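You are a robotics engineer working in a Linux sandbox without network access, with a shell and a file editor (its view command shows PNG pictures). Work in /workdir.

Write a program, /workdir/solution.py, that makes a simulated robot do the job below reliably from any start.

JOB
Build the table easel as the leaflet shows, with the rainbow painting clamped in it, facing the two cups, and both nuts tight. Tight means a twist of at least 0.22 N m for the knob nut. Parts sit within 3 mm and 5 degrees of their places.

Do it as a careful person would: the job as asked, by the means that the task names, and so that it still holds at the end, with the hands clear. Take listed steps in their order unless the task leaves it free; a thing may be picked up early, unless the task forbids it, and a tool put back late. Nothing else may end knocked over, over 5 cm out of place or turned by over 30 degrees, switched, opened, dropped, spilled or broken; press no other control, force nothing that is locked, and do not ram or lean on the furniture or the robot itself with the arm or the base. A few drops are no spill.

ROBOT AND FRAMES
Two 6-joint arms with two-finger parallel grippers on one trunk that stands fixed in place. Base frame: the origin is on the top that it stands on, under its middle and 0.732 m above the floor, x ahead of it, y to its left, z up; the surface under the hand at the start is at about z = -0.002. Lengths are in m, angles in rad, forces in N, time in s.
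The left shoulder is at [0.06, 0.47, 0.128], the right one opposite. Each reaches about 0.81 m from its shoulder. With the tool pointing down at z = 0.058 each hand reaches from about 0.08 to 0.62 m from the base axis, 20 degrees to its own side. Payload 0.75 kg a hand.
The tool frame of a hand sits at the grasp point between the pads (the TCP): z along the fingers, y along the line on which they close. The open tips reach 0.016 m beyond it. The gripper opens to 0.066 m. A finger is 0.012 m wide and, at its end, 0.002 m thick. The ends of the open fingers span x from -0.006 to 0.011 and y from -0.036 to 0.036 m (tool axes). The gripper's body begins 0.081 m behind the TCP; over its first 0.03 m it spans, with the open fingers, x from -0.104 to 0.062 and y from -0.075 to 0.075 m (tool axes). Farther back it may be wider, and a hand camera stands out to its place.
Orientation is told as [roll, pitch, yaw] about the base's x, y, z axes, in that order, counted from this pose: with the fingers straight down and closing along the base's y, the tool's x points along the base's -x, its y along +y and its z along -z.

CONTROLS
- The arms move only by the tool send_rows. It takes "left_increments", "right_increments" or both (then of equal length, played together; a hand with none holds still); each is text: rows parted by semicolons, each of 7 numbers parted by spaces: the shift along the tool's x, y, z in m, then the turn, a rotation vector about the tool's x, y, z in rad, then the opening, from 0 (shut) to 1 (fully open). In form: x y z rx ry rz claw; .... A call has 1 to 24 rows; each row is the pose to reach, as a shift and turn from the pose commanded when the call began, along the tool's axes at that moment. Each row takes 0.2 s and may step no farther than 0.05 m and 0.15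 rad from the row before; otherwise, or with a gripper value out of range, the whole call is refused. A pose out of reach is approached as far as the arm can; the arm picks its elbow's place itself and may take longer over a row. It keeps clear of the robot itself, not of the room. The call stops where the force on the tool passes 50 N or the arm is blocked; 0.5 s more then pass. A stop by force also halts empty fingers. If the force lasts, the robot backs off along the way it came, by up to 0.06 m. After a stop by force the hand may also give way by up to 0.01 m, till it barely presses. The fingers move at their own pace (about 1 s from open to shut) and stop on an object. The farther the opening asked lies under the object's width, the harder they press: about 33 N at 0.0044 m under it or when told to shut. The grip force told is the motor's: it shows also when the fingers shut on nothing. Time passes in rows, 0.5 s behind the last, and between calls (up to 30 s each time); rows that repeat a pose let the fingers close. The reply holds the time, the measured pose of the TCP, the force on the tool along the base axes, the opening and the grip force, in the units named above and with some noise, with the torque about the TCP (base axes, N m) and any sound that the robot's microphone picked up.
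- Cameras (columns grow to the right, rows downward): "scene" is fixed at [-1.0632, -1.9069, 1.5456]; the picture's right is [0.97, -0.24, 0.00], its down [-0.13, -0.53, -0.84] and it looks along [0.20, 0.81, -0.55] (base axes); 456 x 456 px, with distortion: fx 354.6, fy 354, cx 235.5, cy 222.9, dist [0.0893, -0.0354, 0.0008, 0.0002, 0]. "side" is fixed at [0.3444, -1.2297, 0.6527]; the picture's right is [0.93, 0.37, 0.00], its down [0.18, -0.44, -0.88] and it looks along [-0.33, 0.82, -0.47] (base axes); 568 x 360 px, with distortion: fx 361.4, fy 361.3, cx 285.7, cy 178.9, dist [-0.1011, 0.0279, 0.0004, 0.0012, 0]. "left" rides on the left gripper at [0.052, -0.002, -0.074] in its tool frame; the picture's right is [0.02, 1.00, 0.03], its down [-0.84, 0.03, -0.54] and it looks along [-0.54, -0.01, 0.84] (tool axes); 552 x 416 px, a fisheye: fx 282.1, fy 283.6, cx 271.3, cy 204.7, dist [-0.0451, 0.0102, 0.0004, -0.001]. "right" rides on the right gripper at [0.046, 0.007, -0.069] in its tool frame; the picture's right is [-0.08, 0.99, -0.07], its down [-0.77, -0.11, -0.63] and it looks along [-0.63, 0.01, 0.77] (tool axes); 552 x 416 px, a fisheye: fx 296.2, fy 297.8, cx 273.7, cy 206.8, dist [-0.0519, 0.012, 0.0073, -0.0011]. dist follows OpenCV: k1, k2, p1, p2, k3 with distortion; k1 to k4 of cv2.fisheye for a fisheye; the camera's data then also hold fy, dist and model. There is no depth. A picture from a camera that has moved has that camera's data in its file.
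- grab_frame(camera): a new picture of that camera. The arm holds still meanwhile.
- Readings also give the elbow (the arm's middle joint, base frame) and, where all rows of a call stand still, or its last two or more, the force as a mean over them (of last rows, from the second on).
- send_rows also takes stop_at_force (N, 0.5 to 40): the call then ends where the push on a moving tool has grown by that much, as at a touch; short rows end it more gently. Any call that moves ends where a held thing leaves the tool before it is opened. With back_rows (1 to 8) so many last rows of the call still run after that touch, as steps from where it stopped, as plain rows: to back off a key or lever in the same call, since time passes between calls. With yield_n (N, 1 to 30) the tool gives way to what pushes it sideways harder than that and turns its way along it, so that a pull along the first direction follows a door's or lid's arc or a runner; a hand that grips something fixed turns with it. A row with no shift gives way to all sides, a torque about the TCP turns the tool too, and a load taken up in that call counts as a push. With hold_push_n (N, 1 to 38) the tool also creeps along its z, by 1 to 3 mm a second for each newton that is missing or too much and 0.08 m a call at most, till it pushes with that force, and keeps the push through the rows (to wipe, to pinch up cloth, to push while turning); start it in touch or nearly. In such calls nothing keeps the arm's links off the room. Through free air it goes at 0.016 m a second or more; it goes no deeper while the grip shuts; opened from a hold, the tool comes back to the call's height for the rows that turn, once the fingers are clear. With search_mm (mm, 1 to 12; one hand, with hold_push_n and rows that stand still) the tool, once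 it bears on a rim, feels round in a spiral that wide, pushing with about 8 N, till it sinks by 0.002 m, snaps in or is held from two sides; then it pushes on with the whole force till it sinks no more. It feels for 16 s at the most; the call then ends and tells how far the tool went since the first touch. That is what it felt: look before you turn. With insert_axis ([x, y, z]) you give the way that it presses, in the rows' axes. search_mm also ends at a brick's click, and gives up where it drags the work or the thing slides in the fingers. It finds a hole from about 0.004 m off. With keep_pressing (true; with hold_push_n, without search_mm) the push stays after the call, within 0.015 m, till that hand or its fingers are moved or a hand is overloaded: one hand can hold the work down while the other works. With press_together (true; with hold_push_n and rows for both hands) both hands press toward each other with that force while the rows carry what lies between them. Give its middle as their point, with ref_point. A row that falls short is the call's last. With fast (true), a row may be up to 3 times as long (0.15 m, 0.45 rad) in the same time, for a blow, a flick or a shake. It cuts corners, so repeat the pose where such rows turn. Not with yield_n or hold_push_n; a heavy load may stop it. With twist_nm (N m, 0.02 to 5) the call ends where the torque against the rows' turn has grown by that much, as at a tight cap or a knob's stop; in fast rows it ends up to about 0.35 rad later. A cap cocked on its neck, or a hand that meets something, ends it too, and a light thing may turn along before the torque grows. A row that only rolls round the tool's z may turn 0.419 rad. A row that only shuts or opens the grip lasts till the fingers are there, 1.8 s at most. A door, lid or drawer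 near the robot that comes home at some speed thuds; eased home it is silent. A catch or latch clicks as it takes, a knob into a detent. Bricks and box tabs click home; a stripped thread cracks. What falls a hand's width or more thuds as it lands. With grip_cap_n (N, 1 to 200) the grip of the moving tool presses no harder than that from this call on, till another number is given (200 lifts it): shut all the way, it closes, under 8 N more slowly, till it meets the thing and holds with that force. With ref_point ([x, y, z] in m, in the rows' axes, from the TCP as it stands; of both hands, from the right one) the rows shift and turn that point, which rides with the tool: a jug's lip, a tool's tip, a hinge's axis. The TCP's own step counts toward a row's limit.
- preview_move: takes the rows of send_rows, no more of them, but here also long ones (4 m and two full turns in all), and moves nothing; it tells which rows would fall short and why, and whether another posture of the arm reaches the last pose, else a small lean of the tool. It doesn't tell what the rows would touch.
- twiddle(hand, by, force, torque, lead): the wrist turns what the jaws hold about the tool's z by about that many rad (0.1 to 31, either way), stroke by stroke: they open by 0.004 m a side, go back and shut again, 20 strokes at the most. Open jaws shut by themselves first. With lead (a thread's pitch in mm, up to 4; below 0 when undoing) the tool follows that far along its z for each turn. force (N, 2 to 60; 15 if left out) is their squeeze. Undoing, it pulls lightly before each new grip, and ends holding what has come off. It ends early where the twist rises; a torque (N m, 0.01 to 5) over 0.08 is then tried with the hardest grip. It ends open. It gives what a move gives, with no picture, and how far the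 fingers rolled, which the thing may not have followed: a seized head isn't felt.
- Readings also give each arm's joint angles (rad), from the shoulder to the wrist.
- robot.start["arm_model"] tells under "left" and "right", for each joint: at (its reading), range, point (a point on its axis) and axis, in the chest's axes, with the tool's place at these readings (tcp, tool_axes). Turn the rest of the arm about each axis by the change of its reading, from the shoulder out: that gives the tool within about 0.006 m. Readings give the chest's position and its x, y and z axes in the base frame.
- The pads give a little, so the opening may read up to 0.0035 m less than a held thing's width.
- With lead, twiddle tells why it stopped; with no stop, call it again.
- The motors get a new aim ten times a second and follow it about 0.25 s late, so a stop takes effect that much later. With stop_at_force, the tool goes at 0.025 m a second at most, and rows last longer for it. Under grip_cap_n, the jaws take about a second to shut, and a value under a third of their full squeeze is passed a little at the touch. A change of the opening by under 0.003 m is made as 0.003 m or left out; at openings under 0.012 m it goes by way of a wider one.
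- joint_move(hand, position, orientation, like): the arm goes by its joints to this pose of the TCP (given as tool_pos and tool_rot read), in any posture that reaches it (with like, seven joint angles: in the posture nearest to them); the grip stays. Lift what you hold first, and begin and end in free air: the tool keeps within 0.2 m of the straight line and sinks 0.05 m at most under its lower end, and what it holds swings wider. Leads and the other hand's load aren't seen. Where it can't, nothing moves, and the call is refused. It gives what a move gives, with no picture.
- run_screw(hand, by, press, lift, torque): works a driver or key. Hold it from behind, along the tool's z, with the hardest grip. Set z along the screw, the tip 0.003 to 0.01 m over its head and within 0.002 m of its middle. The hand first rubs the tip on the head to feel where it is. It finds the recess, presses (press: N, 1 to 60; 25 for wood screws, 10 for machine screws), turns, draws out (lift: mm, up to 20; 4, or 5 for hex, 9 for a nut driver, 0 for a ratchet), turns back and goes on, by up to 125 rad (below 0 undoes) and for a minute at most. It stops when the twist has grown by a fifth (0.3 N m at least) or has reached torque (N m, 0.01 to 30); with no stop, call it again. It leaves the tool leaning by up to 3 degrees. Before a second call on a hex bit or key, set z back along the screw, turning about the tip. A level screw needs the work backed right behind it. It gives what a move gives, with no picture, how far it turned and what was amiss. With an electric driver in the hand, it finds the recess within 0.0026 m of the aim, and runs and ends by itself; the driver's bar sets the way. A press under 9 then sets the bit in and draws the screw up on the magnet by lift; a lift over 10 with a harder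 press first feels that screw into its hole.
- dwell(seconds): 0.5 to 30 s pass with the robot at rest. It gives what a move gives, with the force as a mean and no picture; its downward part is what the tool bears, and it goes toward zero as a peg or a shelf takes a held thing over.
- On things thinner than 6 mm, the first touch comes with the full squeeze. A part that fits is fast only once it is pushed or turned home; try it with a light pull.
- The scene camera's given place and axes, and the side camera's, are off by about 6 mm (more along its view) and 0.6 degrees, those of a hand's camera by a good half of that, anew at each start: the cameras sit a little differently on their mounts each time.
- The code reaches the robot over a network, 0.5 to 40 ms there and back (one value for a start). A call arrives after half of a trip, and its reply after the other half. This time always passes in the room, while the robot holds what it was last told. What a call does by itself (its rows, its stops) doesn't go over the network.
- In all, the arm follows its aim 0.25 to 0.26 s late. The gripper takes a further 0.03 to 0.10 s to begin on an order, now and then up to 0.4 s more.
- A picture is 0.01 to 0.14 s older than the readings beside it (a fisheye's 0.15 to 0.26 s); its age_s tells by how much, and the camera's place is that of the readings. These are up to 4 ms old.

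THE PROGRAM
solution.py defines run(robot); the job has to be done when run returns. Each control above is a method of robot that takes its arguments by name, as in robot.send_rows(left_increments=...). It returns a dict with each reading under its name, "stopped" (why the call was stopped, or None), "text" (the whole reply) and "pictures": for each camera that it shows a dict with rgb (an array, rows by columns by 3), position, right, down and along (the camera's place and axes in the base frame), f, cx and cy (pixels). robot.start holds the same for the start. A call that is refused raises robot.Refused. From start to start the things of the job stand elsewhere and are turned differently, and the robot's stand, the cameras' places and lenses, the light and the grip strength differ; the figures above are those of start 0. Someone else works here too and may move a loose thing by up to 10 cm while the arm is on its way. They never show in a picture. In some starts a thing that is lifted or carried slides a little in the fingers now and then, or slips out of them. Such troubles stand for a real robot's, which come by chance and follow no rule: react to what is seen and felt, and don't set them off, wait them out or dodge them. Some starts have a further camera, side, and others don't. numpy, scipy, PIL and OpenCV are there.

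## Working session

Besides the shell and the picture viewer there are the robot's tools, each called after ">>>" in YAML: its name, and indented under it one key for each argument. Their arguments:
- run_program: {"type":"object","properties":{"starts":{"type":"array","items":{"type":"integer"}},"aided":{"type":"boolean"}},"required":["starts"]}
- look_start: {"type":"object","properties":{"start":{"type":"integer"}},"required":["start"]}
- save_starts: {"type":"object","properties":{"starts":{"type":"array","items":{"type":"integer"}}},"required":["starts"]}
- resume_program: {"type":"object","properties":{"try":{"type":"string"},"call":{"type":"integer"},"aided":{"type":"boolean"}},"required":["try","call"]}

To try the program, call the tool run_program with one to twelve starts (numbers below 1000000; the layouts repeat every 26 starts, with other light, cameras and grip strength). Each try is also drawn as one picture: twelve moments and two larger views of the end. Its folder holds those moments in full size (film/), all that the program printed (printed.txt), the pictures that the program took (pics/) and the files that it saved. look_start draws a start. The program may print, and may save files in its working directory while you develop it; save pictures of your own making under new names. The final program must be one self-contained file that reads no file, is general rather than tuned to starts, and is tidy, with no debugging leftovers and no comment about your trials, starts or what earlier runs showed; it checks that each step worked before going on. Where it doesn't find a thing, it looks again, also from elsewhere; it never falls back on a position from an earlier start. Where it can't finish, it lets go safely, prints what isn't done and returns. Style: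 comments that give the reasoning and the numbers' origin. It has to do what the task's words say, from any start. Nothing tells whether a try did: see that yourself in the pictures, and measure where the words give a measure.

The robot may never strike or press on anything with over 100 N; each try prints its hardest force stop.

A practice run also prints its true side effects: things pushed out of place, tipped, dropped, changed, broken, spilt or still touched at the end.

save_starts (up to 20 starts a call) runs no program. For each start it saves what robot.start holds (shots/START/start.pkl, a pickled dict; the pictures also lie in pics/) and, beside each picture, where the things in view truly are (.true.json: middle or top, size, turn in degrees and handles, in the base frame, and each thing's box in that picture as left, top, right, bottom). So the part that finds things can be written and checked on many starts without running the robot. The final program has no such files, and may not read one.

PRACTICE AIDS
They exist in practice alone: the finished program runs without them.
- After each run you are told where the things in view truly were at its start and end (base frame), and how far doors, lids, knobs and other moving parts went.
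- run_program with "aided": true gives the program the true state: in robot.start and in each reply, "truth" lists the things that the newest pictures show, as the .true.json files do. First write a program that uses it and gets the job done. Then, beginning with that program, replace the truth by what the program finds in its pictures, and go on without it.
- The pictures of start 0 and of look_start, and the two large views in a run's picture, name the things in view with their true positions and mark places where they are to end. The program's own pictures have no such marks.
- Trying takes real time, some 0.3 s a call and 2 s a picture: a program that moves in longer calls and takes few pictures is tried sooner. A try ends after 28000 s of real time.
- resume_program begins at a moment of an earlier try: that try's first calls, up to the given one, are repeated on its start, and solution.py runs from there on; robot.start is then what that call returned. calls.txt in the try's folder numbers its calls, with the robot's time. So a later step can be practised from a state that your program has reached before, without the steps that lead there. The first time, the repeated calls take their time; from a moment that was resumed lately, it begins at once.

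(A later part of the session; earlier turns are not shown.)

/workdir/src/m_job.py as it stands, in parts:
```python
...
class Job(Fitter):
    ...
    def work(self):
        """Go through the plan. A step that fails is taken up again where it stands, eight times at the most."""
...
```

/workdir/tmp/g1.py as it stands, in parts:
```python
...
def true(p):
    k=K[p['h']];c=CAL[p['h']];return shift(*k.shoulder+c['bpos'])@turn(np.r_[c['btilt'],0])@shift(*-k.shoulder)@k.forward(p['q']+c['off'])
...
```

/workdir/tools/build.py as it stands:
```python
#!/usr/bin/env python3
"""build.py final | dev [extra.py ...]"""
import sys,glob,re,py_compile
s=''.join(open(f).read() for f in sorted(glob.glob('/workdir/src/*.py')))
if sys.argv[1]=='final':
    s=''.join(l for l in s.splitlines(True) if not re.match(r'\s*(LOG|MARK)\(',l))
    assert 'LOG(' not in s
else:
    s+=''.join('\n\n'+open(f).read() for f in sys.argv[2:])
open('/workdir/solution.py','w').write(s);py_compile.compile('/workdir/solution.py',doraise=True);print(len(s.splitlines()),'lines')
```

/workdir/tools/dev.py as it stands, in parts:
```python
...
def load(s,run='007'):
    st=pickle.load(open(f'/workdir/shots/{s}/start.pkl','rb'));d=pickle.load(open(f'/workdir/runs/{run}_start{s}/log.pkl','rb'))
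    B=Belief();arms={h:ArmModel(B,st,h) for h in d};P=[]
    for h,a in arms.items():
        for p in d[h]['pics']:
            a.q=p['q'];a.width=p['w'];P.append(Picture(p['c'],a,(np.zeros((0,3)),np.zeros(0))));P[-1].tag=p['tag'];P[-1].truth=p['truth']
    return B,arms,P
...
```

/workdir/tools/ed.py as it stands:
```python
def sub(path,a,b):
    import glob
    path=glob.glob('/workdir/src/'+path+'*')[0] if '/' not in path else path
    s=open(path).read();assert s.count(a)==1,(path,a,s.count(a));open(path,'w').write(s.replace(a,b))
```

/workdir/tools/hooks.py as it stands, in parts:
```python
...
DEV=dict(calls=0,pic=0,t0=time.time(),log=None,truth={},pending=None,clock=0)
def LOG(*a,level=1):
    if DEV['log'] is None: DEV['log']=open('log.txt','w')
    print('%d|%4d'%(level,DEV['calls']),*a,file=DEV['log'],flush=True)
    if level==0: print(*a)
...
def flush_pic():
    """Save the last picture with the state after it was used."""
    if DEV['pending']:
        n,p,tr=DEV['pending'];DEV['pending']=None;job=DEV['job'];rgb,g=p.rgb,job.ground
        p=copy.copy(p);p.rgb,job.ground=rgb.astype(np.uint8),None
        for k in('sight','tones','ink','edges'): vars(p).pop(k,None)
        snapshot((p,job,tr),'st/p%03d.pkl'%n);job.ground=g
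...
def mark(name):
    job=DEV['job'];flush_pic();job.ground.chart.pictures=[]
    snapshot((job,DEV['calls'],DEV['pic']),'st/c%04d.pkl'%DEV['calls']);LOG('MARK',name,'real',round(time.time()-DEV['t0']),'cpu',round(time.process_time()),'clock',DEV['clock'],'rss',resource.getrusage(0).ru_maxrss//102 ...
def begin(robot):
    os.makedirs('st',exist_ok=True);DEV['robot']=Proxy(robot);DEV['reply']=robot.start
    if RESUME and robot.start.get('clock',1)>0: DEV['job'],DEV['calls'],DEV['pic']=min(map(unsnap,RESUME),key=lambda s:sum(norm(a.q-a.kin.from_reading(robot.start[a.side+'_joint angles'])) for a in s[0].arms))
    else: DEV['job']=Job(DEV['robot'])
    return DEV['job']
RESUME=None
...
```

```bash
cd /workdir && cat > tmp/e.py <<'EOF'
from ed import sub
sub('h_',"self.lead, self.squeeze = np.zeros(6), 0.0","self.lead = np.zeros(6)      # how far each joint's command is ahead of it, to overcome its friction")
sub('h_','''arm.width, arm.squeeze = reply[arm.side + "_width"], reply[arm.side + "_grasp_force"]''','''arm.width = reply[arm.side + "_width"]''')
EOF
tools/py tmp/e.py; grep -n squeeze src/*.py; cat > exp/j8.py <<'EOF'
def run(robot):
    job=begin(robot)
    try:
        if not RESUME: job.plan=job.plan[:3]
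        job.work();mark('end');print([n for n,_ in job.plan][:1],DEV['calls'])
    except Exception: LOG(traceback.format_exc()[-500:],level=0)
    flush_pic()
EOF
python3 tools/build.py dev tools/hooks.py exp/j8.py; cat src/k_look.py
```

```text
2710 lines


# ----------------------------------------------------------------------------
# Moving about and looking
# ----------------------------------------------------------------------------

PAIRS = ("upright", "nut", "cup", "peg")
AT_REST = ((0.1, 0.05), (3, 3))       # mm and degrees by which a part may have moved: hardly, or by a nudge
PARKED = -20       # degrees: turned outward, an arm is out of the other's way
# Inward turn, reach, height, tilt and roll of the first pictures: a near ring and a far one. The hands
# stay as high as they start, and roll so that the fingers don't hide the same things each time.
SURVEY = ([(inward, 0.2, 0.28, -20, roll) for inward, roll in ((-35, 0), (10, 20), (50, -20), (92, 0))]
          + [(inward, 0.33, 0.29, -3, roll) for inward, roll in ((80, 20), (55, -20), (28, 20), (0, -20), (-28, 0))])


class Bench:
    """The robot at its table, and all that it knows of what lies there."""

    def __init__(self, robot):
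        self.belief, self.ground, self.random = Belief(), Ground(), np.random.default_rng(0)
        self.arms = [Arm(robot, self.belief, side) for side in ("left", "right")]
        self.arms[1].other, self.arms[0].other = self.arms
        self.parts = [Part(self.belief, kind) for kind in KINDS.values() for _ in range(1 + (kind.name in PAIRS))]
        self.base = self.parts[0]
        self.belief.fixed = [Body(shape, shift(*arm.kin.shoulder[:2])) for arm in self.arms for shape in (ARM_PLATE, ARM_COLUMN)]
        self.belief.fixed += [Body(MAST, np.eye(4)), Body(WALL, np.eye(4))]

    def try_to_go(self, arm, posture):
        arm.regain_aim()
        for margin in (20 * MM, 12 * MM, 5 * MM):
            path = Space(arm, self.ground).path(arm.posture, posture, margin, self.random)
            if path:
                arm.trim = np.zeros(6)
                arm.follow(path, 0.7 if arm.load else 1)
                return True
        return False

    def go(self, arm, posture):
        if not self.try_to_go(arm, posture):
            raise Trouble(f"the {arm.side} arm finds no clear way")

    def park(self, arm):
        if travel(arm.posture, arm.above(PARKED)) > 0.1:
            self.go(arm, arm.above(PARKED))

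    def view(self, points, distance, arms=None, **wishes):
        """A picture of these points, taken by the nearer free hand that can get at them; None if neither can."""
        free = arms or [arm for arm in self.arms if not arm.load]
        for farther, arm in itertools.product((1, 1.3, 1.7, 2.3), sorted(free, key=lambda a: norm(points.mean(0) - a.kin.shoulder))):
            space = Space(arm, self.ground, other_arm=bool(arm.other.load))
            for posture in space.viewpoints(points, farther * distance, self.random, **wishes)[:1]:
                if not arm.other.load:
                    self.park(arm.other)
                if self.try_to_go(arm, posture):
                    if arm.opening < OPEN:
                        arm.grip(OPEN)
                    return arm.picture()
        LOG("no view")
        return None

    def track(self, picture, part, slack=AT_REST):
        """Fit a part where it is thought to be; failing that, allow for ever more movement (mm, degrees).

        Tells how well it fits, or None if the picture shows too little of it.
        """
        before, best = self.belief.save(), (0, None)
        for i, (mm, degrees) in enumerate(slack):
            part.may_have_moved(mm, degrees)
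            fit = Fit(picture, part)
            if fit.count < 12 and i == 0:
                return None
            # The least movement that explains the picture is the likeliest. Gloss and shade can spoil the colours.
            quality = fit.quality and fit.quality * (0.4 + 0.6 * fit.colour_match()) - 0.04 * i - 0.1 * max(0, norm(fit.x) - 4)
            LOG("  fit", part.name, mm, fit.count, round(quality, 2), round(norm(fit.x), 1), level=2)
            if quality > best[0]:
                fit.accept()
                best = quality, self.belief.save()
            self.belief.restore(before)
            if quality > 0.8:
                break
        if best[0] > 0.5:
            self.belief.restore(best[1])
        return best[0]

    def review(self, picture, but=()):
        """Fit the parts nearby: they tell where the camera is. A loose one that is missing is sought round its place."""
        for part in self.parts:
            if part.known and not part.tumbled and part not in (*but, picture.arm.other.load) and prominence(picture, part.body) > 0.5:
                quality = self.track(picture, part, AT_REST[:1 if part.seat else 2])
                if quality is not None and quality < 0.35 and part.parent is None and prominence(picture, part.body) > 2:
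                    middle = part.body.middle[:2]
                    part.missed = not self.detect(part, [picture], middle - 0.13, middle + 0.13, 0.66)
                    LOG("missing", part.name, round(quality, 2), part.missed, (part.body.middle[:2] - middle) * 1e3)

    def unsettle(self):
        """After the easel has been touched, its parts may be anywhere within their play."""
        self.base.may_have_moved(1, 0.7)
        for part in self.parts:
            if part.seat and part.parent is part.seat:
                part.seat.expect(max(part.seat.offset()[0], 0) if part.seat.thread or not part.seat.checked else 0)

    def detect(self, part, pictures, low=BENCH[0], high=BENCH[1], least=0.56, charted=None):
        chart = Chart(pictures[:charted], np.maximum(low, BENCH[0]), np.minimum(high, BENCH[1]))
        rests = part.kind.rests + part.kind.odd if part.tumbled else part.rests
        candidates = [c for rest in rests for c in chart.candidates(rest, self.belief.size, 3 + 6 // len(rests))]
        return choose(part, sorted(candidates, key=lambda c: -c[0]), pictures, least=least)

    def survey(self):
        """Find everything, and learn the arms' errors from seeing the same parts in many postures."""
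        for arm in self.arms:
            self.park(arm)
        pictures = []
        for arm in self.arms:
            for place in SURVEY:
                self.go(arm, arm.above(*place))
                pictures.append(arm.picture())
            learn_camera(arm, pictures[-len(SURVEY):])
        # Till the errors are known the pictures disagree by centimetres, so the base is sought in each alone.
        rest, unlearnt = self.base.kind.rests[0], self.belief.cov.copy()
        candidates = [c for picture in pictures for c in Chart([picture], *BENCH, 6 * MM).candidates(rest, 1, 2)]
        if not choose(self.base, sorted(candidates, key=lambda c: -c[0])[:8], pictures, mm=30):
            raise Trouble("the base is nowhere to be seen")
        # That first step was too large for a linear filter: keep where it led, but learn the certainty anew.
        self.belief.cov = unlearnt
        rest.put(self.base, self.base.T, 30, 8)
        examine(self.base, pictures, 10)
        self.belief.fixed += find_leaflets(pictures)
        for part in self.parts[1:]:
            self.detect(part, pictures)
        self.ground.update(pictures, self.belief.bodies())
        for arm in self.arms:
            eyes = []
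            for _ in range(4):
                picture = self.view(self.base.body.world(BASE.sparse), 0.22, [arm], unlike=eyes)
                if picture:
                    self.review(picture)
                    eyes.append(picture.eye)

    def close_up(self, part, elevation=(45, 85), **wishes):
        picture = self.view(part.body.world(part.shape.sparse), 0.1 + part.shape.radius, elevation=elevation, **wishes)
        if picture:
            self.review(picture, but=[part])
        return picture

    def inspect(self, part):
        """Look at a loose part from close by. If it has fallen, has been moved or was never found, search for it."""
        part.missed, middle = False, part.body.middle
        picture = part.known and not part.tumbled and self.close_up(part)
        if picture:
            # From afar a part's two ends can be mixed up, so other poses get their chance too.
            quality = self.track(picture, part) or 0
            if self.detect(part, [picture], middle[:2] - 0.06, middle[:2] + 0.06, max(0.6, quality + 0.02)) or quality > 0.6:
                return
            LOG("lost", part.name, quality)
        self.search(part)

    def search(self, part):
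        """Look round where the part was last, then all over the table."""
        places = [np.array([x, y, 0]) for y in np.linspace(-0.56, 0.56, 6) for x in (0.13, 0.35, 0.57)]
        last = part.body.middle * [1, 1, 0]
        places = [last] * 3 * part.known + sorted(places, key=lambda place: norm(place - last))
        part.tumbled, pictures = True, []
        for place in places:
            patch = place + 0.1 * np.array([[x, y, 0.2] for x in (-1, 0, 1) for y in (-1, 0, 1)])
            picture = self.view(patch, 0.24, elevation=(50, 88), unlike=[p.eye for p in pictures[-2:]])
            if picture:
                pictures = pictures[-2:] + [picture]
                self.review(picture)
                if self.detect(part, pictures, place[:2] - 0.25, place[:2] + 0.25) and self.identify(part):
                    return self.ground.update(pictures, self.belief.bodies())
        raise Trouble(f"a {part.name} is nowhere to be seen")

    def identify(self, part):
        """From above, a part looks much the same on several of its sides. Views from lower down tell them apart."""
        pictures, middle = [], part.body.middle[:2]
        for elevation in ((50, 85), (20, 45), (20, 45)):
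            pictures += filter(None, [self.close_up(part, elevation, unlike=[picture.eye for picture in pictures])])
        part.tumbled = not self.detect(part, pictures, middle - 0.05, middle + 0.05, 0.58, charted=1)
        LOG("identified", part.name, not part.tumbled, part.body.middle * 1e3, part.T[2, :3], TR(part.name))
        return not part.tumbled
```

>>> run_program:
  starts: [112,114,124,8,10,20,36]
  aided: true

```text
start 112: the program ran to its end; ended at 340 s after 384 calls; force stops 0; side effects: none; picture: runs/046_start112/film.png
truly, at the start (base frame, m): easel base middle [0.38, 0.09, 0.014], turned -99.0 degrees; upright middle [0.383, 0.336, 0.023], turned 163.0 degrees; upright middle [0.43, 0.343, 0.022], turned -92.0 degrees; ledge peg middle [0.264, -0.222, 0.012], turned -16.0 degrees; ledge peg middle [0.292, -0.113, 0.012], turned 172.0 degrees; foot rail middle [0.116, -0.12, 0.005], turned 89.0 degrees; ledge middle [0.248, 0.387, 0.012], turned 59.0 degrees; rainbow painting middle [0.506, 0.27, 0.009], turned -79.0 degrees; clamp bar middle [0.314, -0.449, 0.004], turned -153.0 degrees; head rail middle [0.132, -0.344, 0.003], turned 9.0 degrees; steel cup middle [0.272, -0.338, 0.011], turned 128.0 degrees; steel cup middle [0.469, -0.302, 0.011], turned -93.0 degrees; knob nut middle [0.181, -0.064, 0.004], turned 115.0 degrees; knob nut middle [0.191, 0.155, 0.004], turned -90.0 degrees; peg board middle [0.287, -0.137, 0.002], turned 74.0 degrees; clamp rest middle [0.39, -0.215, 0.003], turned -102.0 degrees
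truly, at the end (base frame, m): easel base middle [0.211, 0.021, 0.014], turned -104.0 degrees; upright middle [0.383, 0.336, 0.023], turned 163.0 degrees; upright middle [0.43, 0.343, 0.022], turned -92.0 degrees; ledge peg middle [0.264, -0.222, 0.012], turned -16.0 degrees; ledge peg middle [0.292, -0.113, 0.012], turned 172.0 degrees; foot rail middle [0.114, -0.2, 0.005], turned 30.0 degrees; ledge middle [0.248, 0.387, 0.012], turned 59.0 degrees; rainbow painting middle [0.506, 0.27, 0.009], turned -79.0 degrees; clamp bar middle [0.314, -0.449, 0.004], turned -153.0 degrees; head rail middle [0.132, -0.344, 0.003], turned 9.0 degrees; steel cup middle [0.272, -0.338, 0.011], turned 128.0 degrees; steel cup middle [0.469, -0.302, 0.011], turned -93.0 degrees; knob nut middle [0.049, -0.134, 0.004], turned 116.0 degrees; knob nut middle [0.054, 0.283, 0.004], turned -52.0 degrees; slotted block middle [0.606, 0.287, 0.006], turned -92.0 degrees; upright board middle [0.404, 0.346, 0.005], turned -92.0 degrees
y", line 2187, in fetch
    finish = handling.in_seat(seat).min(0)
             ~~~~~~~~~~~~~~~~^^^^^^
  File "solution.py", line 1756, in in_seat
    return self.at(seat.T @ self.part.kind.alike, np.outer(back, -seat.way), allowed)
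                   ^^^^^^
  File "solution.py", line 1630, in T
    real = np.array([apply(host.part.T @ inv(host.ideal), point) for host, point in zip(self.hosts, ideal)])
                           ^^^^^^^^^^^
AttributeError: 'NoneType' object has no attribute 'T'

start 114: the program ran to its end; ended at 209 s after 93 calls; force stops 0; side effects: none; picture: runs/046_start114/film.png
truly, at the start (base frame, m): easel base middle [0.233, -0.053, 0.013], turned -171.0 degrees; upright middle [0.316, 0.186, 0.022], turned -169.0 degrees; upright middle [0.366, 0.203, 0.022], turned -167.0 degrees; ledge peg middle [0.15, 0.223, 0.012], turned 175.0 degrees; ledge peg middle [0.144, 0.145, 0.012], turned -4.0 degrees; foot rail middle [0.197, -0.307, 0.004], turned -44.0 degrees; ledge middle [0.34, -0.255, 0.011], turned -94.0 degrees; rainbow painting middle [0.415, 0.205, 0.025], turned -90.0 degrees; clamp bar middle [0.454, -0.272, 0.008], turned -83.0 degrees; head rail middle [0.428, -0.485, 0.002], turned -81.0 degrees; steel cup middle [0.35, -0.573, 0.011], turned -121.0 degrees; steel cup middle [0.35, -0.505, 0.011], turned 169.0 degrees; knob nut middle [0.215, 0.105, 0.003], turned -150.0 degrees; knob nut middle [0.28, 0.397, 0.003], turned -27.0 degrees; clamp rest middle [0.451, -0.252, 0.003], turned -85.0 degrees; upright board middle [0.341, 0.192, 0.004], turned -80.0 degrees
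truly, at the end (base frame, m): easel base middle [0.251, -0.033, 0.013], turned 81.0 degrees; upright middle [0.316, 0.186, 0.022], turned -169.0 degrees; upright middle [0.366, 0.203, 0.022], turned -167.0 degrees; ledge peg middle [0.15, 0.223, 0.012], turned 175.0 degrees; foot rail middle [0.197, -0.307, 0.004], turned -44.0 degrees; ledge middle [0.34, -0.255, 0.011], turned -94.0 degrees; rainbow painting middle [0.415, 0.205, 0.025], turned -90.0 degrees; clamp bar middle [0.454, -0.272, 0.008], turned -83.0 degrees; head rail middle [0.428, -0.485, 0.002], turned -81.0 degrees; steel cup middle [0.35, -0.573, 0.011], turned -121.0 degrees; steel cup middle [0.35, -0.505, 0.011], turned 169.0 degrees; upright board middle [0.341, 0.192, 0.004], turned -80.0 degrees; slotted block middle [0.505, 0.228, 0.006], turned -111.0 degrees; peg board middle [0.145, 0.144, 0.002], turned -94.0 degrees; top block middle [0.302, -0.677, 0.006], turned -72.0 degrees; leaflet middle [0.622, -0.117, 0.139], turned -83.0 degrees
y", line 2187, in fetch
    finish = handling.in_seat(seat).min(0)
             ~~~~~~~~~~~~~~~~^^^^^^
  File "solution.py", line 1756, in in_seat
    return self.at(seat.T @ self.part.kind.alike, np.outer(back, -seat.way), allowed)
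                   ^^^^^^
  File "solution.py", line 1630, in T
    real = np.array([apply(host.part.T @ inv(host.ideal), point) for host, point in zip(self.hosts, ideal)])
                           ^^^^^^^^^^^
AttributeError: 'NoneType' object has no attribute 'T'

start 124: the program ran to its end; ended at 315 s after 155 calls; force stops 0; side effects: none; picture: runs/046_start124/film.png
truly, at the start (base frame, m): easel base middle [0.328, 0.061, 0.015], turned -67.0 degrees; upright middle [0.292, 0.394, 0.023], turned 167.0 degrees; upright middle [0.362, 0.393, 0.016], turned 130.0 degrees; ledge peg middle [0.228, 0.428, 0.013], turned 169.0 degrees; ledge peg middle [0.213, 0.348, 0.013], turned -11.0 degrees; foot rail middle [0.19, -0.288, 0.005], turned 94.0 degrees; ledge middle [0.302, -0.235, 0.013], turned -92.0 degrees; rainbow painting middle [0.456, 0.26, 0.005], turned -64.0 degrees; clamp bar middle [0.383, -0.236, 0.012], turned -86.0 degrees; head rail middle [0.569, -0.367, 0.003], turned -169.0 degrees; steel cup middle [0.344, -0.455, 0.012], turned -7.0 degrees; steel cup middle [0.206, -0.473, 0.012], turned -163.0 degrees; knob nut middle [0.14, 0.18, 0.004], turned 0.0 degrees; knob nut middle [0.15, 0.011, 0.004], turned -21.0 degrees; clamp rest middle [0.384, -0.217, 0.004], turned -91.0 degrees; leaflet middle [0.561, -0.028, 0.13], turned -90.0 degrees
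truly, at the end (base frame, m): easel base middle [0.228, -0.003, 0.015], turned -86.0 degrees; upright middle [0.292, 0.394, 0.023], turned 167.0 degrees; upright middle [0.362, 0.393, 0.016], turned 130.0 degrees; ledge peg middle [0.228, 0.428, 0.013], turned 169.0 degrees; foot rail middle [0.19, -0.288, 0.005], turned 94.0 degrees; ledge middle [0.287, -0.325, 0.013], turned -73.0 degrees; rainbow painting middle [0.456, 0.26, 0.005], turned -64.0 degrees; clamp bar middle [0.383, -0.236, 0.012], turned -86.0 degrees; head rail middle [0.569, -0.367, 0.003], turned -169.0 degrees; steel cup middle [0.344, -0.455, 0.012], turned -7.0 degrees; steel cup middle [0.206, -0.473, 0.012], turned -163.0 degrees; slotted block middle [0.542, 0.303, 0.007], turned -65.0 degrees; upright board middle [0.312, 0.404, 0.005], turned -97.0 degrees; peg board middle [0.213, 0.347, 0.003], turned -101.0 degrees; top block middle [0.231, -0.587, 0.008], turned -106.0 degrees; spacer block middle [0.276, -0.688, 0.013], turned -119.0 degrees
y", line 2187, in fetch
    finish = handling.in_seat(seat).min(0)
             ~~~~~~~~~~~~~~~~^^^^^^
  File "solution.py", line 1756, in in_seat
    return self.at(seat.T @ self.part.kind.alike, np.outer(back, -seat.way), allowed)
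                   ^^^^^^
  File "solution.py", line 1630, in T
    real = np.array([apply(host.part.T @ inv(host.ideal), point) for host, point in zip(self.hosts, ideal)])
                           ^^^^^^^^^^^
AttributeError: 'NoneType' object has no attribute 'T'

start 8: the program ran to its end; ended at 482 s after 412 calls; force stops 0; side effects: none; picture: runs/046_start8/film.png
truly, at the start (base frame, m): easel base middle [0.444, 0.455, 0.015], turned -94.0 degrees; upright middle [0.433, 0.724, 0.023], turned 87.0 degrees; upright middle [0.477, 0.728, 0.023], turned 168.0 degrees; ledge peg middle [0.368, 0.322, 0.013], turned -5.0 degrees; ledge peg middle [0.361, 0.238, 0.013], turned 175.0 degrees; foot rail middle [0.234, 0.253, 0.005], turned 110.0 degrees; ledge middle [0.286, 0.682, 0.013], turned -125.0 degrees; rainbow painting middle [0.6, 0.655, 0.056], turned 101.0 degrees; clamp bar middle [0.351, -0.043, 0.004], turned 154.0 degrees; head rail middle [0.169, 0.078, 0.003], turned 63.0 degrees; steel cup middle [0.29, 0.064, 0.012], turned 110.0 degrees; steel cup middle [0.448, 0.057, 0.012], turned -78.0 degrees; knob nut middle [0.261, 0.422, 0.004], turned 129.0 degrees; knob nut middle [0.251, 0.509, 0.004], turned -80.0 degrees; leaflet middle [0.563, -0.543, 0.13], turned -96.0 degrees; top roller middle [0.437, -0.27, 0.019], turned 149.0 degrees
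truly, at the end (base frame, m): easel base middle [0.237, 0.004, 0.015], turned -92.0 degrees; upright middle [0.433, 0.724, 0.023], turned 87.0 degrees; upright middle [0.477, 0.728, 0.023], turned 168.0 degrees; ledge peg middle [0.354, 0.073, 0.013], turned 15.0 degrees; ledge peg middle [0.374, -0.009, 0.013], turned -166.0 degrees; foot rail middle [0.054, 0.24, 0.005], turned -92.0 degrees; ledge middle [0.286, 0.682, 0.013], turned -125.0 degrees; rainbow painting middle [0.6, 0.655, 0.056], turned 101.0 degrees; clamp bar middle [0.509, -0.122, 0.004], turned 156.0 degrees; head rail middle [0.05, -0.185, 0.003], turned -38.0 degrees; steel cup middle [0.316, -0.19, 0.012], turned -65.0 degrees; steel cup middle [0.448, 0.057, 0.012], turned -78.0 degrees; knob nut middle [0.404, 0.095, 0.004], turned -145.0 degrees; knob nut middle [0.404, -0.125, 0.004], turned -8.0 degrees; peg board middle [0.376, -0.014, 0.002], turned -75.0 degrees; clamp rest middle [0.477, 0.231, 0.003], turned -98.0 degrees
[] 412

start 10: the program ran to its end; ended at 214 s after 95 calls; force stops 0; side effects: none; picture: runs/046_start10/film.png
truly, at the start (base frame, m): easel base middle [0.233, -0.053, 0.013], turned -171.0 degrees; upright middle [0.312, 0.185, 0.022], turned 180.0 degrees; upright middle [0.339, 0.199, 0.022], turned -142.0 degrees; ledge peg middle [0.15, 0.223, 0.012], turned 175.0 degrees; ledge peg middle [0.144, 0.145, 0.012], turned -4.0 degrees; foot rail middle [0.197, -0.307, 0.004], turned -44.0 degrees; ledge middle [0.34, -0.255, 0.011], turned -94.0 degrees; rainbow painting middle [0.413, 0.213, 0.009], turned -87.0 degrees; clamp bar middle [0.454, -0.272, 0.008], turned -84.0 degrees; head rail middle [0.428, -0.485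, 0.002], turned -81.0 degrees; steel cup middle [0.35, -0.573, 0.011], turned -121.0 degrees; steel cup middle [0.35, -0.505, 0.011], turned 169.0 degrees; knob nut middle [0.215, 0.105, 0.003], turned -150.0 degrees; knob nut middle [0.28, 0.397, 0.003], turned -27.0 degrees; upright board middle [0.341, 0.192, 0.004], turned -80.0 degrees; peg board middle [0.145, 0.144, 0.002], turned -94.0 degrees
truly, at the end (base frame, m): easel base middle [0.25, -0.031, 0.013], turned 81.0 degrees; upright middle [0.312, 0.185, 0.022], turned 180.0 degrees; upright middle [0.339, 0.199, 0.022], turned -142.0 degrees; ledge peg middle [0.15, 0.223, 0.012], turned 175.0 degrees; foot rail middle [0.197, -0.307, 0.004], turned -44.0 degrees; ledge middle [0.34, -0.255, 0.011], turned -94.0 degrees; rainbow painting middle [0.413, 0.213, 0.009], turned -87.0 degrees; clamp bar middle [0.454, -0.272, 0.008], turned -84.0 degrees; head rail middle [0.428, -0.485, 0.002], turned -81.0 degrees; steel cup middle [0.35, -0.573, 0.011], turned -121.0 degrees; steel cup middle [0.35, -0.505, 0.011], turned 169.0 degrees; knob nut middle [0.28, 0.397, 0.003], turned -27.0 degrees; slotted block middle [0.505, 0.228, 0.006], turned -111.0 degrees; upright board middle [0.341, 0.192, 0.004], turned -80.0 degrees; top block middle [0.302, -0.677, 0.006], turned -72.0 degrees; peg board middle [0.145, 0.144, 0.002], turned -94.0 degrees
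y", line 2187, in fetch
    finish = handling.in_seat(seat).min(0)
             ~~~~~~~~~~~~~~~~^^^^^^
  File "solution.py", line 1756, in in_seat
    return self.at(seat.T @ self.part.kind.alike, np.outer(back, -seat.way), allowed)
                   ^^^^^^
  File "solution.py", line 1630, in T
    real = np.array([apply(host.part.T @ inv(host.ideal), point) for host, point in zip(self.hosts, ideal)])
                           ^^^^^^^^^^^
AttributeError: 'NoneType' object has no attribute 'T'

start 20: the program ran to its end; ended at 262 s after 130 calls; force stops 0; side effects: none; picture: runs/046_start20/film.png
truly, at the start (base frame, m): easel base middle [0.328, 0.06, 0.015], turned -67.0 degrees; upright middle [0.292, 0.394, 0.023], turned 167.0 degrees; upright middle [0.362, 0.393, 0.016], turned 125.0 degrees; ledge peg middle [0.228, 0.428, 0.013], turned 169.0 degrees; ledge peg middle [0.213, 0.348, 0.013], turned -11.0 degrees; foot rail middle [0.19, -0.288, 0.005], turned 94.0 degrees; ledge middle [0.302, -0.235, 0.013], turned -92.0 degrees; rainbow painting middle [0.459, 0.259, 0.005], turned -67.0 degrees; clamp bar middle [0.383, -0.237, 0.012], turned -86.0 degrees; head rail middle [0.569, -0.368, 0.003], turned -169.0 degrees; steel cup middle [0.344, -0.456, 0.012], turned -7.0 degrees; steel cup middle [0.206, -0.473, 0.012], turned -163.0 degrees; knob nut middle [0.14, 0.18, 0.004], turned 0.0 degrees; knob nut middle [0.15, 0.011, 0.004], turned -21.0 degrees; clamp rest middle [0.384, -0.217, 0.004], turned -91.0 degrees; leaflet middle [0.561, -0.028, 0.13], turned -90.0 degrees
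truly, at the end (base frame, m): easel base middle [0.237, 0.003, 0.015], turned -88.0 degrees; upright middle [0.292, 0.394, 0.023], turned 167.0 degrees; upright middle [0.362, 0.393, 0.016], turned 125.0 degrees; foot rail middle [0.19, -0.288, 0.005], turned 94.0 degrees; ledge middle [0.302, -0.235, 0.013], turned -92.0 degrees; rainbow painting middle [0.459, 0.259, 0.005], turned -67.0 degrees; clamp bar middle [0.383, -0.237, 0.012], turned -86.0 degrees; head rail middle [0.569, -0.368, 0.003], turned -169.0 degrees; steel cup middle [0.344, -0.456, 0.012], turned -7.0 degrees; steel cup middle [0.206, -0.473, 0.012], turned -163.0 degrees; slotted block middle [0.542, 0.302, 0.007], turned -65.0 degrees; upright board middle [0.312, 0.404, 0.005], turned -97.0 degrees; peg board middle [0.213, 0.347, 0.003], turned -101.0 degrees; top block middle [0.231, -0.587, 0.008], turned -106.0 degrees; drive roller middle [0.381, -0.669, 0.019], turned -38.0 degrees; spacer block middle [0.276, -0.688, 0.013], turned -119.0 degrees
y", line 2187, in fetch
    finish = handling.in_seat(seat).min(0)
             ~~~~~~~~~~~~~~~~^^^^^^
  File "solution.py", line 1756, in in_seat
    return self.at(seat.T @ self.part.kind.alike, np.outer(back, -seat.way), allowed)
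                   ^^^^^^
  File "solution.py", line 1630, in T
    real = np.array([apply(host.part.T @ inv(host.ideal), point) for host, point in zip(self.hosts, ideal)])
                           ^^^^^^^^^^^
AttributeError: 'NoneType' object has no attribute 'T'

start 36: the program ran to its end; ended at 261 s after 92 calls; force stops 0; side effects: none; picture: runs/046_start36/film.png
truly, at the start (base frame, m): easel base middle [0.233, -0.053, 0.013], turned -171.0 degrees; upright middle [0.316, 0.186, 0.022], turned 100.0 degrees; upright middle [0.359, 0.195, 0.022], turned 119.0 degrees; ledge peg middle [0.15, 0.223, 0.012], turned 175.0 degrees; ledge peg middle [0.144, 0.145, 0.012], turned -4.0 degrees; foot rail middle [0.197, -0.307, 0.004], turned -44.0 degrees; ledge middle [0.34, -0.255, 0.011], turned -94.0 degrees; rainbow painting middle [0.417, 0.206, 0.021], turned -88.0 degrees; clamp bar middle [0.454, -0.272, 0.008], turned -83.0 degrees; head rail middle [0.428, -0.485, 0.002], turned -81.0 degrees; steel cup middle [0.35, -0.573, 0.011], turned -121.0 degrees; steel cup middle [0.35, -0.505, 0.011], turned 169.0 degrees; knob nut middle [0.215, 0.105, 0.003], turned -150.0 degrees; knob nut middle [0.28, 0.397, 0.003], turned -27.0 degrees; upright board middle [0.341, 0.192, 0.004], turned -80.0 degrees; clamp rest middle [0.451, -0.252, 0.003], turned -85.0 degrees
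truly, at the end (base frame, m): easel base middle [0.307, -0.09, 0.013], turned -172.0 degrees; upright middle [0.316, 0.186, 0.022], turned 100.0 degrees; upright middle [0.359, 0.195, 0.022], turned 119.0 degrees; ledge peg middle [0.15, 0.223, 0.012], turned 175.0 degrees; ledge peg middle [0.144, 0.145, 0.012], turned -4.0 degrees; foot rail middle [0.197, -0.307, 0.004], turned -44.0 degrees; ledge middle [0.34, -0.255, 0.011], turned -94.0 degrees; rainbow painting middle [0.417, 0.206, 0.021], turned -88.0 degrees; clamp bar middle [0.454, -0.272, 0.008], turned -83.0 degrees; head rail middle [0.428, -0.485, 0.002], turned -81.0 degrees; steel cup middle [0.35, -0.573, 0.011], turned -121.0 degrees; steel cup middle [0.35, -0.505, 0.011], turned 169.0 degrees; knob nut middle [0.215, 0.105, 0.003], turned -150.0 degrees; peg board middle [0.145, 0.144, 0.002], turned -94.0 degrees; corner block middle [0.321, 0.62, 0.012], turned -107.0 degrees; corner block middle [0.227, 0.614, 0.012], turned -112.0 degrees
Setback (bring the base within reach): the base is no longer where it was.
Setback (bring the base within reach): the base is no longer where it was.
Setback (bring the base within reach): the base is no longer where it was.
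Setback (bring the base within reach): the base is no longer where it was.
Setback (bring the base within reach): the base is no longer where it was.
Setback (bring the base within reach): the base is no longer where it was.
Setback (bring the base within reach): the base is no longer where it was.
Setback (bring the base within reach): the base is no longer where it was.
['bring the base within reach'] 92
```

View /workdir/runs/046_start8/film.png

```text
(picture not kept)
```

```bash
cd /workdir && tools/lq 046_start8 0 500 | cut -c1-220 | head -60; echo; tools/lq 046_start36 0 500 | cut -c1-200 | head -20; sed -n 1,177p src/g_find.py
```

```text
 40 leaflet [0.6] [ 0.55 0.34 -1.75 1.02]
 40 leaflet [0.44] [ 0.46 -0.53 -1.66 0.99]
 40 leaflet [0.14] [ 0.47 0.91 -2.27 0.97]
 56 missing nut 0.23 True [0. 0.]
 63 route [ 0.47 0.46 -1.64] [ 0.29 0.46 -1.66 0.24 0.05 -1.66 0.25 0. -1.59] [18.48] [10.5 16.52 0. 19.99 17.99 15. 14.99 10.32 0. 0. 0. ]
 67 take right clamp bar [ 0. -13. 11.56] [-0.5 0. -0.87] [-0.87 0. 0.5 ]
 76 gone [ 0.61 -0.58 -0.78 -0.74 -0.63 -3.05] width 52.8
 88 route [ 0.46 0.46 -1.64] [ 0.29 0.47 -1.67 0.24 0.23 -1.66 0.26 0. -1.58] [17.48] [10.5 0. 0. 19.99 17.99 15. 14.99 13.03 0. 0. 0. ]
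 113 take left foot rail [0. 0. 1.5] [-0. 0. -1.] [-1. 0. 0.]
 123 gone [ 0.19 0.03 -0.21 2. -1.84 0.46] width 30.8
 136 route [ 0.46 0.46 -1.64] [ 0.28 0.47 -1.64 0.25 0.07 -1.63 0.25 0. -1.57] [15.49] [10.5 0. 0. 0. 17.97 15. 15. 0. 0. 0. 0. ]
 139 take right head rail [0. 0. 4.61] [ 0.26 -0. -0.97] [-0.97 0. -0.26]
 155 gone [ 2.68 -2.16 -1.04 -7.04 1.81 -5.46] width 24.8
 168 route [ 0.47 0.46 -1.64] [ 0.29 0.46 -1.64 0.24 0.15 -1.62 0.25 0. -1.57] [15.47] [10.5 0. 0. 0. 0. 15. 14.99 15.5 0. 0. 0. ]
 205 take left nut [0. 0. 4.31] [-0.22 0.13 -0.97] [-0.84 0.48 0.26]
 214 gone [ 0.12 0.46 -0.28 3.12 2.36 11.15] width 27.6
 225 route [ 0.46 0.46 -1.64] [ 0.29 0.46 -1.65 0.26 0.25 -1.65 0.25 0. -1.59] [14.46] [10.5 0. 0. 0. 0. 0. 14.99 24.05 0. 0. 0. ]
 266 take left nut [0. 0. 4.31] [-0.22 -0.13 -0.97] [-0.84 -0.48 0.26]
 278 gone [-0.35 -0.61 -0.57 -1.65 -1.57 -0.32] width 28.0
 291 route [ 0.46 0.46 -1.64] [ 0.29 0.46 -1.66 0.26 0.33 -1.67 0.26 0. -1.56] [13.48] [10.5 0. 0. 0. 0. 0. 0. 25.24 0. 0. 0. ]
 294 take right cup [ 0. 0. 22.] [ 0. 0.26 -0.97] [0. 0.97 0.26]
 309 gone [-0.23 1.2 -1.66 1.04 -1.52 2.54] width 34.7
 323 route [ 0.46 0.46 -1.64] [ 0.29 0.46 -1.66 0.25 0.25 -1.65 0.25 0. -1.59] [12.46] [10.5 0. 0. 0. 0. 0. 0. 0. 0. 0. 0. ]
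 392 take left base [-89.25 54. 13. ] [ 0. -0. -1.] [ 0. -1. 0.]
 403 gone [ 0.28 -0.92 -0.25 -1.08 -0.99 -6.03] width 21.7

 40 leaflet [0.74] [ 0.52 -0.14 -1.51 1.06]
 40 leaflet [0.27] [ 0.56 -1. -1.74 1.05]
 54 missing nut 0.24 True [0. 0.]
 60 route [ 0.23 -0.08 -2.99] [ 0.22 -0.09 -3.52 0.24 -0.06 -4.68 0.23 -0.03 -4.87] [2.58] [0. 0. 0. 0. 0. 0. 0. 0. 0. 0. 0. 0. 0. 0.]
 60 take right base [-89.25 54. 13. ] [ 0. -0. -1.] [ 0. 1. -0.]
 63 TROUBLE the base is no longer where it was
 63 route [ 0.23 -0.08 -2.99] [ 0.22 -0.1 -3.7 0.25 -0.08 -4.52 0.23 -0.03 -4.86] [2.62] [0. 0. 0. 0. 0. 0. 0. 0. 0. 0. 0. 0. 0. 0.]
 63 take left base [89.25 54. 14.31] [ 0. 0.26 -0.97] [ 0. -0.97 -0.26]
 68 TROUBLE the base is no longer where it was
 68 route [ 0.23 -0.08 -2.99] [ 0.23 -0.07 -4.51 0.24 -0.07 -4.66 0.23 -0.03 -4.87] [2.52] [0. 0. 0. 0. 0. 0. 0. 0. 0. 0. 0. 0. 0. 0.]
 68 take right base [-89.25 54. 14.31] [ 0. -0.26 -0.97] [ 0. 0.97 -0.26]
 73 TROUBLE the base is no longer where it was
 73 route [ 0.23 -0.08 -2.99] [ 0.21 -0.1 -3.77 0.23 -0.05 -4.86 0.23 -0.03 -4.87] [2.55] [0. 0. 0. 0. 0. 0. 0. 0. 0. 0. 0. 0. 0. 0.]
 73 take left base [89.25 54. 14.31] [ 0. 0.26 -0.97] [ 0. -0.97 -0.26]
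 78 TROUBLE the base is no longer where it was
 78 route [ 0.23 -0.08 -2.99] [ 0.25 -0.09 -4.14 0.25 -0.06 -4.81 0.23 -0.03 -4.87] [2.56] [0. 0. 0. 0. 0. 0. 0. 0. 0. 0. 0. 0. 0. 0.]
 78 take right base [89.25 54. 14.31] [ 0. -0.26 -0.97] [ 0. 0.97 -0.26]
 83 TROUBLE the base is no longer where it was
 83 route [ 0.23 -0.08 -2.99] [ 0.24 -0.09 -4.07 0.24 -0.06 -4.77 0.23 -0.03 -4.86] [2.56] [0. 0. 0. 0. 0. 0. 0. 0. 0. 0. 0. 0. 0. 0.]
 83 take right base [-89.25 54. 13. ] [ 0. -0. -1.] [ 0. 1. -0.]


# ----------------------------------------------------------------------------
# Finding things on the table
# ----------------------------------------------------------------------------

class Rest:
    """A way for a shape to lie: which of its axes is up, and the mm between it and the table.

    rough says how unsure that is (mm of height, degrees of tilt); turns is how often its outline
    repeats in a full turn (0: it is round).
    """

    def __init__(self, shape, up=Z, lift=0, rough=(0.3, 0.3), turns=1):
        self.shape, self.rough, self.turns = shape, rough, turns
        self.R = frame(up, X if abs(up[0]) < 0.9 else Z).T
        self.lift = lift * MM - ((shape.corners - shape.middle) @ self.R[2]).min()
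        # Its edges as seen from straight above: place, inward direction and material.
        tops = shape.faces @ self.R[2] > 0.05
        k = np.flatnonzero(tops.sum(1) == 1)
        inward = -unit(shape.faces[k, tops[k].argmin(1)] @ self.R.T * [1, 1, 0])
        to = shape.points[k] + 0.6 * MM * inward @ self.R - 99 * self.R[2]
        depth, stuff, _, _ = shape.cast(99 * self.R[2], unit(to))
        shown = abs(depth - np.linalg.norm(to, axis=1)) < 4 * MM
        points, inward = (shape.points[k][shown] - shape.middle) @ self.R.T, inward[shown]
        J = np.c_[inward[:, :2], np.cross(points, inward)[:, 2] / shape.radius]
        share = np.sqrt(np.einsum("ni,ij,nj->n", J, np.linalg.inv(J.T @ J + np.eye(3)), J))
        k = np.searchsorted(np.cumsum(share) / share.sum(), (np.arange(48) + 0.5) / 48)
        self.points, self.stuff, self.ways = points[k], stuff[shown][k], np.arctan2(inward[k, 1], inward[k, 0])

    def at(self, xy, yaw, size):
        R = rot(yaw * Z) @ self.R
        return pose(R, np.r_[xy, self.lift * size] - R @ self.shape.middle * size)

    def put(self, thing, T, mm, degrees):
        doubt = (mm, mm, self.rough[0]), (self.rough[1], self.rough[1], degrees if self.turns else 0.1)
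        thing.put(T, spread(*doubt, thing.level(T)))


class Chart:
    """Pictures laid over a grid on the table. What lies at the chosen height adds up; the rest smears out."""

    def __init__(self, pictures, low, high, cell=2.5 * MM):
        self.pictures, self.cell, self.layers = pictures, cell, {}
        self.grid = np.moveaxis(np.mgrid[low[0]:high[0]:cell, low[1]:high[1]:cell], 0, -1).astype(np.float32)

    def views(self, height, slant=2.1):
        """For each picture: its pixel for each cell, the cells it shows from near enough, and their distance."""
        points = np.dstack([self.grid, np.full(self.grid.shape[:2], height)])
        for picture in self.pictures:
            pixels = picture.locate().project(points)
            far = np.linalg.norm(points - picture.eye, axis=2)
            shown = far < np.minimum(picture.sight[picture.cell(pixels)], slant * (picture.eye[2] - height))
            yield picture, pixels, shown, far[shown]

    def read(self, layer, points):
        """A layer's values under points; its rim goes on beyond the grid."""
        cells = np.clip((points[..., :2] - self.grid[0, 0]) / self.cell + 0.5, 0, np.array(layer.shape) - 1).astype(int)
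        return layer[cells[..., 0], cells[..., 1]]

    def edges(self, stuff, height):
        """For 12 directions, 0 to 1 in each cell: is there an edge with the material on that side?"""
        if (stuff, height) not in self.layers:
            weights = np.ones(self.grid.shape[:2], np.float32)
            total = np.array([0.15 * weights] * 12)
            for picture, pixels, shown, far in self.views(height):
                along_x, along_y = [g[shown] for g in np.gradient(pixels, axis=(0, 1))]
                cells, weight = picture.cell(pixels[shown]), far ** -3
                weights[shown] += weight
                for i, angle in enumerate(np.arange(12) * math.pi / 6):
                    tangent = math.cos(angle) * along_y - math.sin(angle) * along_x
                    way = np.round(np.arctan2(tangent[:, 0], -tangent[:, 1]) * 6 / math.pi).astype(int) % 12
                    off = picture.edge_distance(stuff)[(way, *cells)] * far / (4 * picture.focal[0] * 1.2 * self.cell)
                    total[i][shown] += weight / (1 + off ** 2)
            self.layers[stuff, height] = total / weights
        return self.layers[stuff, height]

    def candidates(self, rest, size, most):
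        """The poses at which a resting shape's outline fits best, with their scores."""
        heights = np.round((rest.points[:, 2] + rest.lift) * size / (4 * MM)) * 4 * MM
        pad, (rows, columns) = int(rest.shape.radius * size / self.cell) + 1, self.grid.shape[:2]
        layers = {key: np.pad(self.edges(*key), ((0, 0), (pad, pad), (pad, pad))) for key in sorted(set(zip(rest.stuff, heights)))}
        yaws = np.arange(0, 2 * math.pi / rest.turns, min(0.2, 2.2 / pad)) if rest.turns else [0]
        peaks = []
        for yaw in yaws:
            score = np.zeros((rows, columns), np.float32)
            places = np.round(rest.points @ rot(yaw * Z).T * size / self.cell).astype(int) + pad
            ways = np.round((rest.ways + yaw) * 6 / math.pi).astype(int) % 12
            for (i, j, _), way, *key in zip(places, ways, rest.stuff, heights):
                score += layers[tuple(key)][way, i:i + rows, j:j + columns]
            top = np.flatnonzero(score >= cv2.dilate(score, np.ones((9, 9))))
            peaks += [(score.flat[k] / len(ways), self.grid.reshape(-1, 2)[k], yaw)
                      for k in top[np.argsort(-score.flat[top])[:most]]]
        chosen = []
        for score, xy, yaw in sorted(peaks, key=lambda peak: -peak[0]):
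            if len(chosen) < most and all(norm(xy - p) > 10 * self.cell or abs(wrap(yaw - a)) > 0.7 for _, p, a in chosen):
                chosen.append((score, xy, yaw))
        return [(score, rest, rest.at(xy, yaw, size)) for score, xy, yaw in chosen]


def prominence(picture, body):
    """How much of a body a picture shows, and how large."""
    points = body.world(body.shape.points[::len(body.shape.points) // 40])
    return picture.locate().shows(points).mean() ** 2 / norm(body.middle - picture.eye)


def examine(thing, pictures, most=4):
    """Fit a thing in the pictures that show it best and learn from them. Tells, from 0 to 1, how well it fits."""
    found = total = 0.0
    for picture in sorted(pictures, key=lambda p: -prominence(p, thing.body))[:most]:
        fit = Fit(picture, thing)
        if fit.count >= 12:
            found += fit.count * (fit.quality * fit.colour_match() - 0.01 * norm(fit.x))
            total += fit.count
            if found < 0.3 * total:
                break
            if fit.quality > 0.55:
                fit.accept()
    return found / (total + 8)


def choose(thing, candidates, pictures, mm=4, least=0.5):
    """Try the candidate poses in turn and keep the best, if it fits well enough."""
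    belief = thing.belief
    before, best = belief.save(), (least, None)
    for score, rest, T in candidates:
        points = Body(thing.shape, T, belief.size).world(thing.shape.points[::5])
        if all((body.distance(points) < 0).mean() < 0.15 for body in belief.bodies(but=[thing])):
            rest.put(thing, T, mm, min(8, mm * MM / thing.shape.radius / DEG))
            # Far to the side lie the things of other benches, so there a find has to be more convincing.
            quality = examine(thing, pictures) - 0.2 * ramp(abs(points[:, 1].mean()), 0.56, 0.68)
            LOG(thing.name, "cand", round(float(score), 2), (apply(T, thing.shape.middle) * 1e3).round(), round(heading(T[:3, :3] @ rest.R[0]) / DEG), round(quality, 2), level=2)
            if quality > best[0]:
                best = quality, belief.save()
            belief.restore(before)
    if best[1]:
        belief.restore(best[1])
    return best[0] if best[1] else 0


BENCH = (-0.05, -0.75), (0.76, 0.72)      # the part of the table that the hands can get at


def find_leaflets(pictures):
    """Leaflets are as pale as the room, so they are found by their pattern: drawings with white between them."""
    chart, layers = Chart(pictures, (0.1, -1.2), (1.1, 1.2), 8 * MM), []
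    for height in DRAWING_HEIGHTS:
        total, count = np.zeros((2, *chart.grid.shape[:2]))
        for picture, pixels, shown, _ in chart.views(height, slant=6):
            total[shown] += picture.ink[picture.cell(pixels[shown])] - 0.5
            count += shown
        layers.append(cv2.GaussianBlur(total / (count + 0.3), (0, 0), 0.8))

    def score(guesses):
        x, y, yaw, size = guesses.T[..., None]
        total = 0
        for layer, height in zip(layers, DRAWING_HEIGHTS):
            u, v = size * np.add.outer([0, -0.043, 0.043], DRAWING_COLUMNS)[:, None], size * height * math.tan(30 * DEG)
            ink = chart.read(layer, np.stack([x + u * np.cos(yaw) - v * np.sin(yaw), y + u * np.sin(yaw) + v * np.cos(yaw)], -1))
            total += (ink[0] - ink[1:].max(0)).mean(1) / len(layers)
        return total

    random, found = np.random.default_rng(0), []
    low, high = np.array([0.3, -1, -130 * DEG, 0.9]), np.array([0.85, 1, -50 * DEG, 1.1])     # facing the robot
    everywhere = random.uniform(low, high, (150000, 4))
    everywhere = everywhere[np.argsort(-np.concatenate([score(some) for some in np.split(everywhere, 15)]))]
    while len(everywhere):
        best = seek(lambda guesses: -score(guesses.clip(low, high)), everywhere[:100], (0.015, 0.015, 0.06, 0.03), random).clip(low, high)
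        LOG("leaflet", score(best[None]), best)
        if score(best[None])[0] < 0.35:
            break
        x, y, yaw, size = best
        found.append(Body(LEAFLET, shift(x, y) @ turn(yaw * Z), size))
        everywhere = everywhere[abs(everywhere[:, 1] - y) > 0.42]
    return found
```

```bash
cd /workdir && cp -r shots tmp/shots_old && cat tools/truth.py && du -sh shots runs && df -h . | tail -1
```

```text
import json,glob
def truth(s):
    out=[]
    for f in sorted(glob.glob(f'/workdir/shots/{s}/pics/*.true.json')):
        for t in json.load(open(f))['things']:
            if not any(o['name']==t['name'] and o.get('centre')==t.get('centre') for o in out): out.append(t)
    return out
if __name__=='__main__':
    import numpy as np,cv2,pickle
    ims=[]
    for s in range(26):
        im=np.full((330,560,3),255,np.uint8)
        P=lambda x,y:(int(280-y*450),int(310-x*450))
        for t in truth(s):
            c=t['centre'];sz=t['size'];a=np.radians(t['yaw'])
            col={'easel base':(0,120,200),'clamp bar':(0,0,255),'ledge':(0,160,0),'foot rail':(80,80,80),'head rail':(255,0,0),'rainbow painting':(255,0,255)}.get(t['name'],(0,0,0))
            if t['name'] in('steel cup','knob nut'):
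                cv2.circle(im,P(*c[:2]),int(sz[0]*225),col,1 if 'cup' in t['name'] else -1);continue
            pts=[P(c[0]+np.cos(a)*i*sz[0]/2-np.sin(a)*j*sz[1]/2,c[1]+np.sin(a)*i*sz[0]/2+np.cos(a)*j*sz[1]/2) for i,j in((1,1),(1,-1),(-1,-1),(-1,1))]
            cv2.polylines(im,[np.array(pts)],True,col,1,cv2.LINE_AA)
            if t['name']=='easel base': cv2.line(im,P(*c[:2]),P(c[0]+.1*np.cos(a),c[1]+.1*np.sin(a)),col)
        for y in(.47,-.47): cv2.circle(im,P(.06,y),20,(200,200,0),1)
        cv2.putText(im,str(s),(5,20),0,.7,(0,0,0),2); cv2.rectangle(im,(0,0),(559,329),(0,0,0))
        ims.append(im)
    ims+=[ims[0]*0]*2
    cv2.imwrite('/workdir/tmp/lay1.png',np.vstack([np.hstack(ims[i:i+3]) for i in range(0,15,3)]))
    cv2.imwrite('/workdir/tmp/lay2.png',np.vstack([np.hstack(ims[i:i+3]) for i in range(15,27,3)]))
150M	shots
11G	runs
/dev/vda        252G   13G   69G  16% /
```

>>> save_starts:
  starts: [8,34,60,0,1,10,20]

```text
shots/8: start.pkl, pics/000_scene.true.json, pics/000_right.true.json, pics/000_left.true.json, pics/000_side.true.json
shots/34: start.pkl, pics/000_scene.true.json, pics/000_right.true.json, pics/000_left.true.json, pics/000_side.true.json
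shots/60: start.pkl, pics/000_scene.true.json, pics/000_right.true.json, pics/000_left.true.json, pics/000_side.true.json
shots/0: start.pkl, pics/000_scene.true.json, pics/000_right.true.json, pics/000_left.true.json, pics/000_side.true.json
shots/1: start.pkl, pics/000_scene.true.json, pics/000_right.true.json, pics/000_left.true.json, pics/000_side.true.json
shots/10: start.pkl, pics/000_scene.true.json, pics/000_right.true.json, pics/000_left.true.json, pics/000_side.true.json
shots/20: start.pkl, pics/000_scene.true.json, pics/000_right.true.json, pics/000_left.true.json, pics/000_side.true.json
```

```bash
cd /workdir && cat > tmp/t5.py <<'EOF'
import json,glob,sys
def tr(d,s):
    out={}
    for f in sorted(glob.glob(f'{d}/{s}/pics/*.true.json')):
        for t in json.load(open(f))['things']: out[t['name']]=(t.get('centre'),t.get('yaw'),t.get('tilt'))
    return out
for s in sys.argv[1:]:
    print(s,*[[tr(d,s).get(n) for n in('easel base','rainbow painting')] for d in('tmp/shots_old','shots')])
EOF
python3 tmp/t5.py 8 34 60 0 1 10 20
```

```text
8 [([0.38, 0.09, 0.014], -99.0, 0), ([0.507, 0.268, 0.009], -80.0, 86)] [([0.38, 0.09, 0.014], -99.0, 0), ([0.507, 0.268, 0.009], -80.0, 86)]
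34 [([0.38, 0.09, 0.014], -99.0, 0), ([0.508, 0.275, 0.009], -79.0, 86)] [([0.38, 0.09, 0.014], -99.0, 0), ([0.508, 0.275, 0.009], -79.0, 86)]
60 [([0.38, 0.09, 0.014], -99.0, 0), ([0.502, 0.263, 0.009], -86.0, 86)] [([0.38, 0.09, 0.014], -99.0, 0), ([0.502, 0.263, 0.009], -86.0, 86)]
0 [([0.195, 0.068, 0.016], 174.0, 0), ([0.423, 0.325, 0.055], -75.0, 0)] [([0.195, 0.068, 0.016], 174.0, 0), ([0.423, 0.325, 0.055], -75.0, 0)]
1 [([0.353, 0.258, 0.016], 82.0, 0), ([0.473, 0.512, 0.056], -64.0, 0)] [([0.353, 0.258, 0.016], 82.0, 0), ([0.473, 0.512, 0.056], -64.0, 0)]
10 [([0.233, -0.053, 0.013], -171.0, 0), ([0.413, 0.213, 0.009], -87.0, 85)] [([0.233, -0.053, 0.013], -171.0, 0), ([0.413, 0.213, 0.009], -87.0, 85)]
20 [([0.328, 0.06, 0.015], -67.0, 0), ([0.459, 0.259, 0.005], -67.0, 90)] [([0.328, 0.06, 0.015], -67.0, 0), ([0.459, 0.259, 0.005], -67.0, 90)]
```

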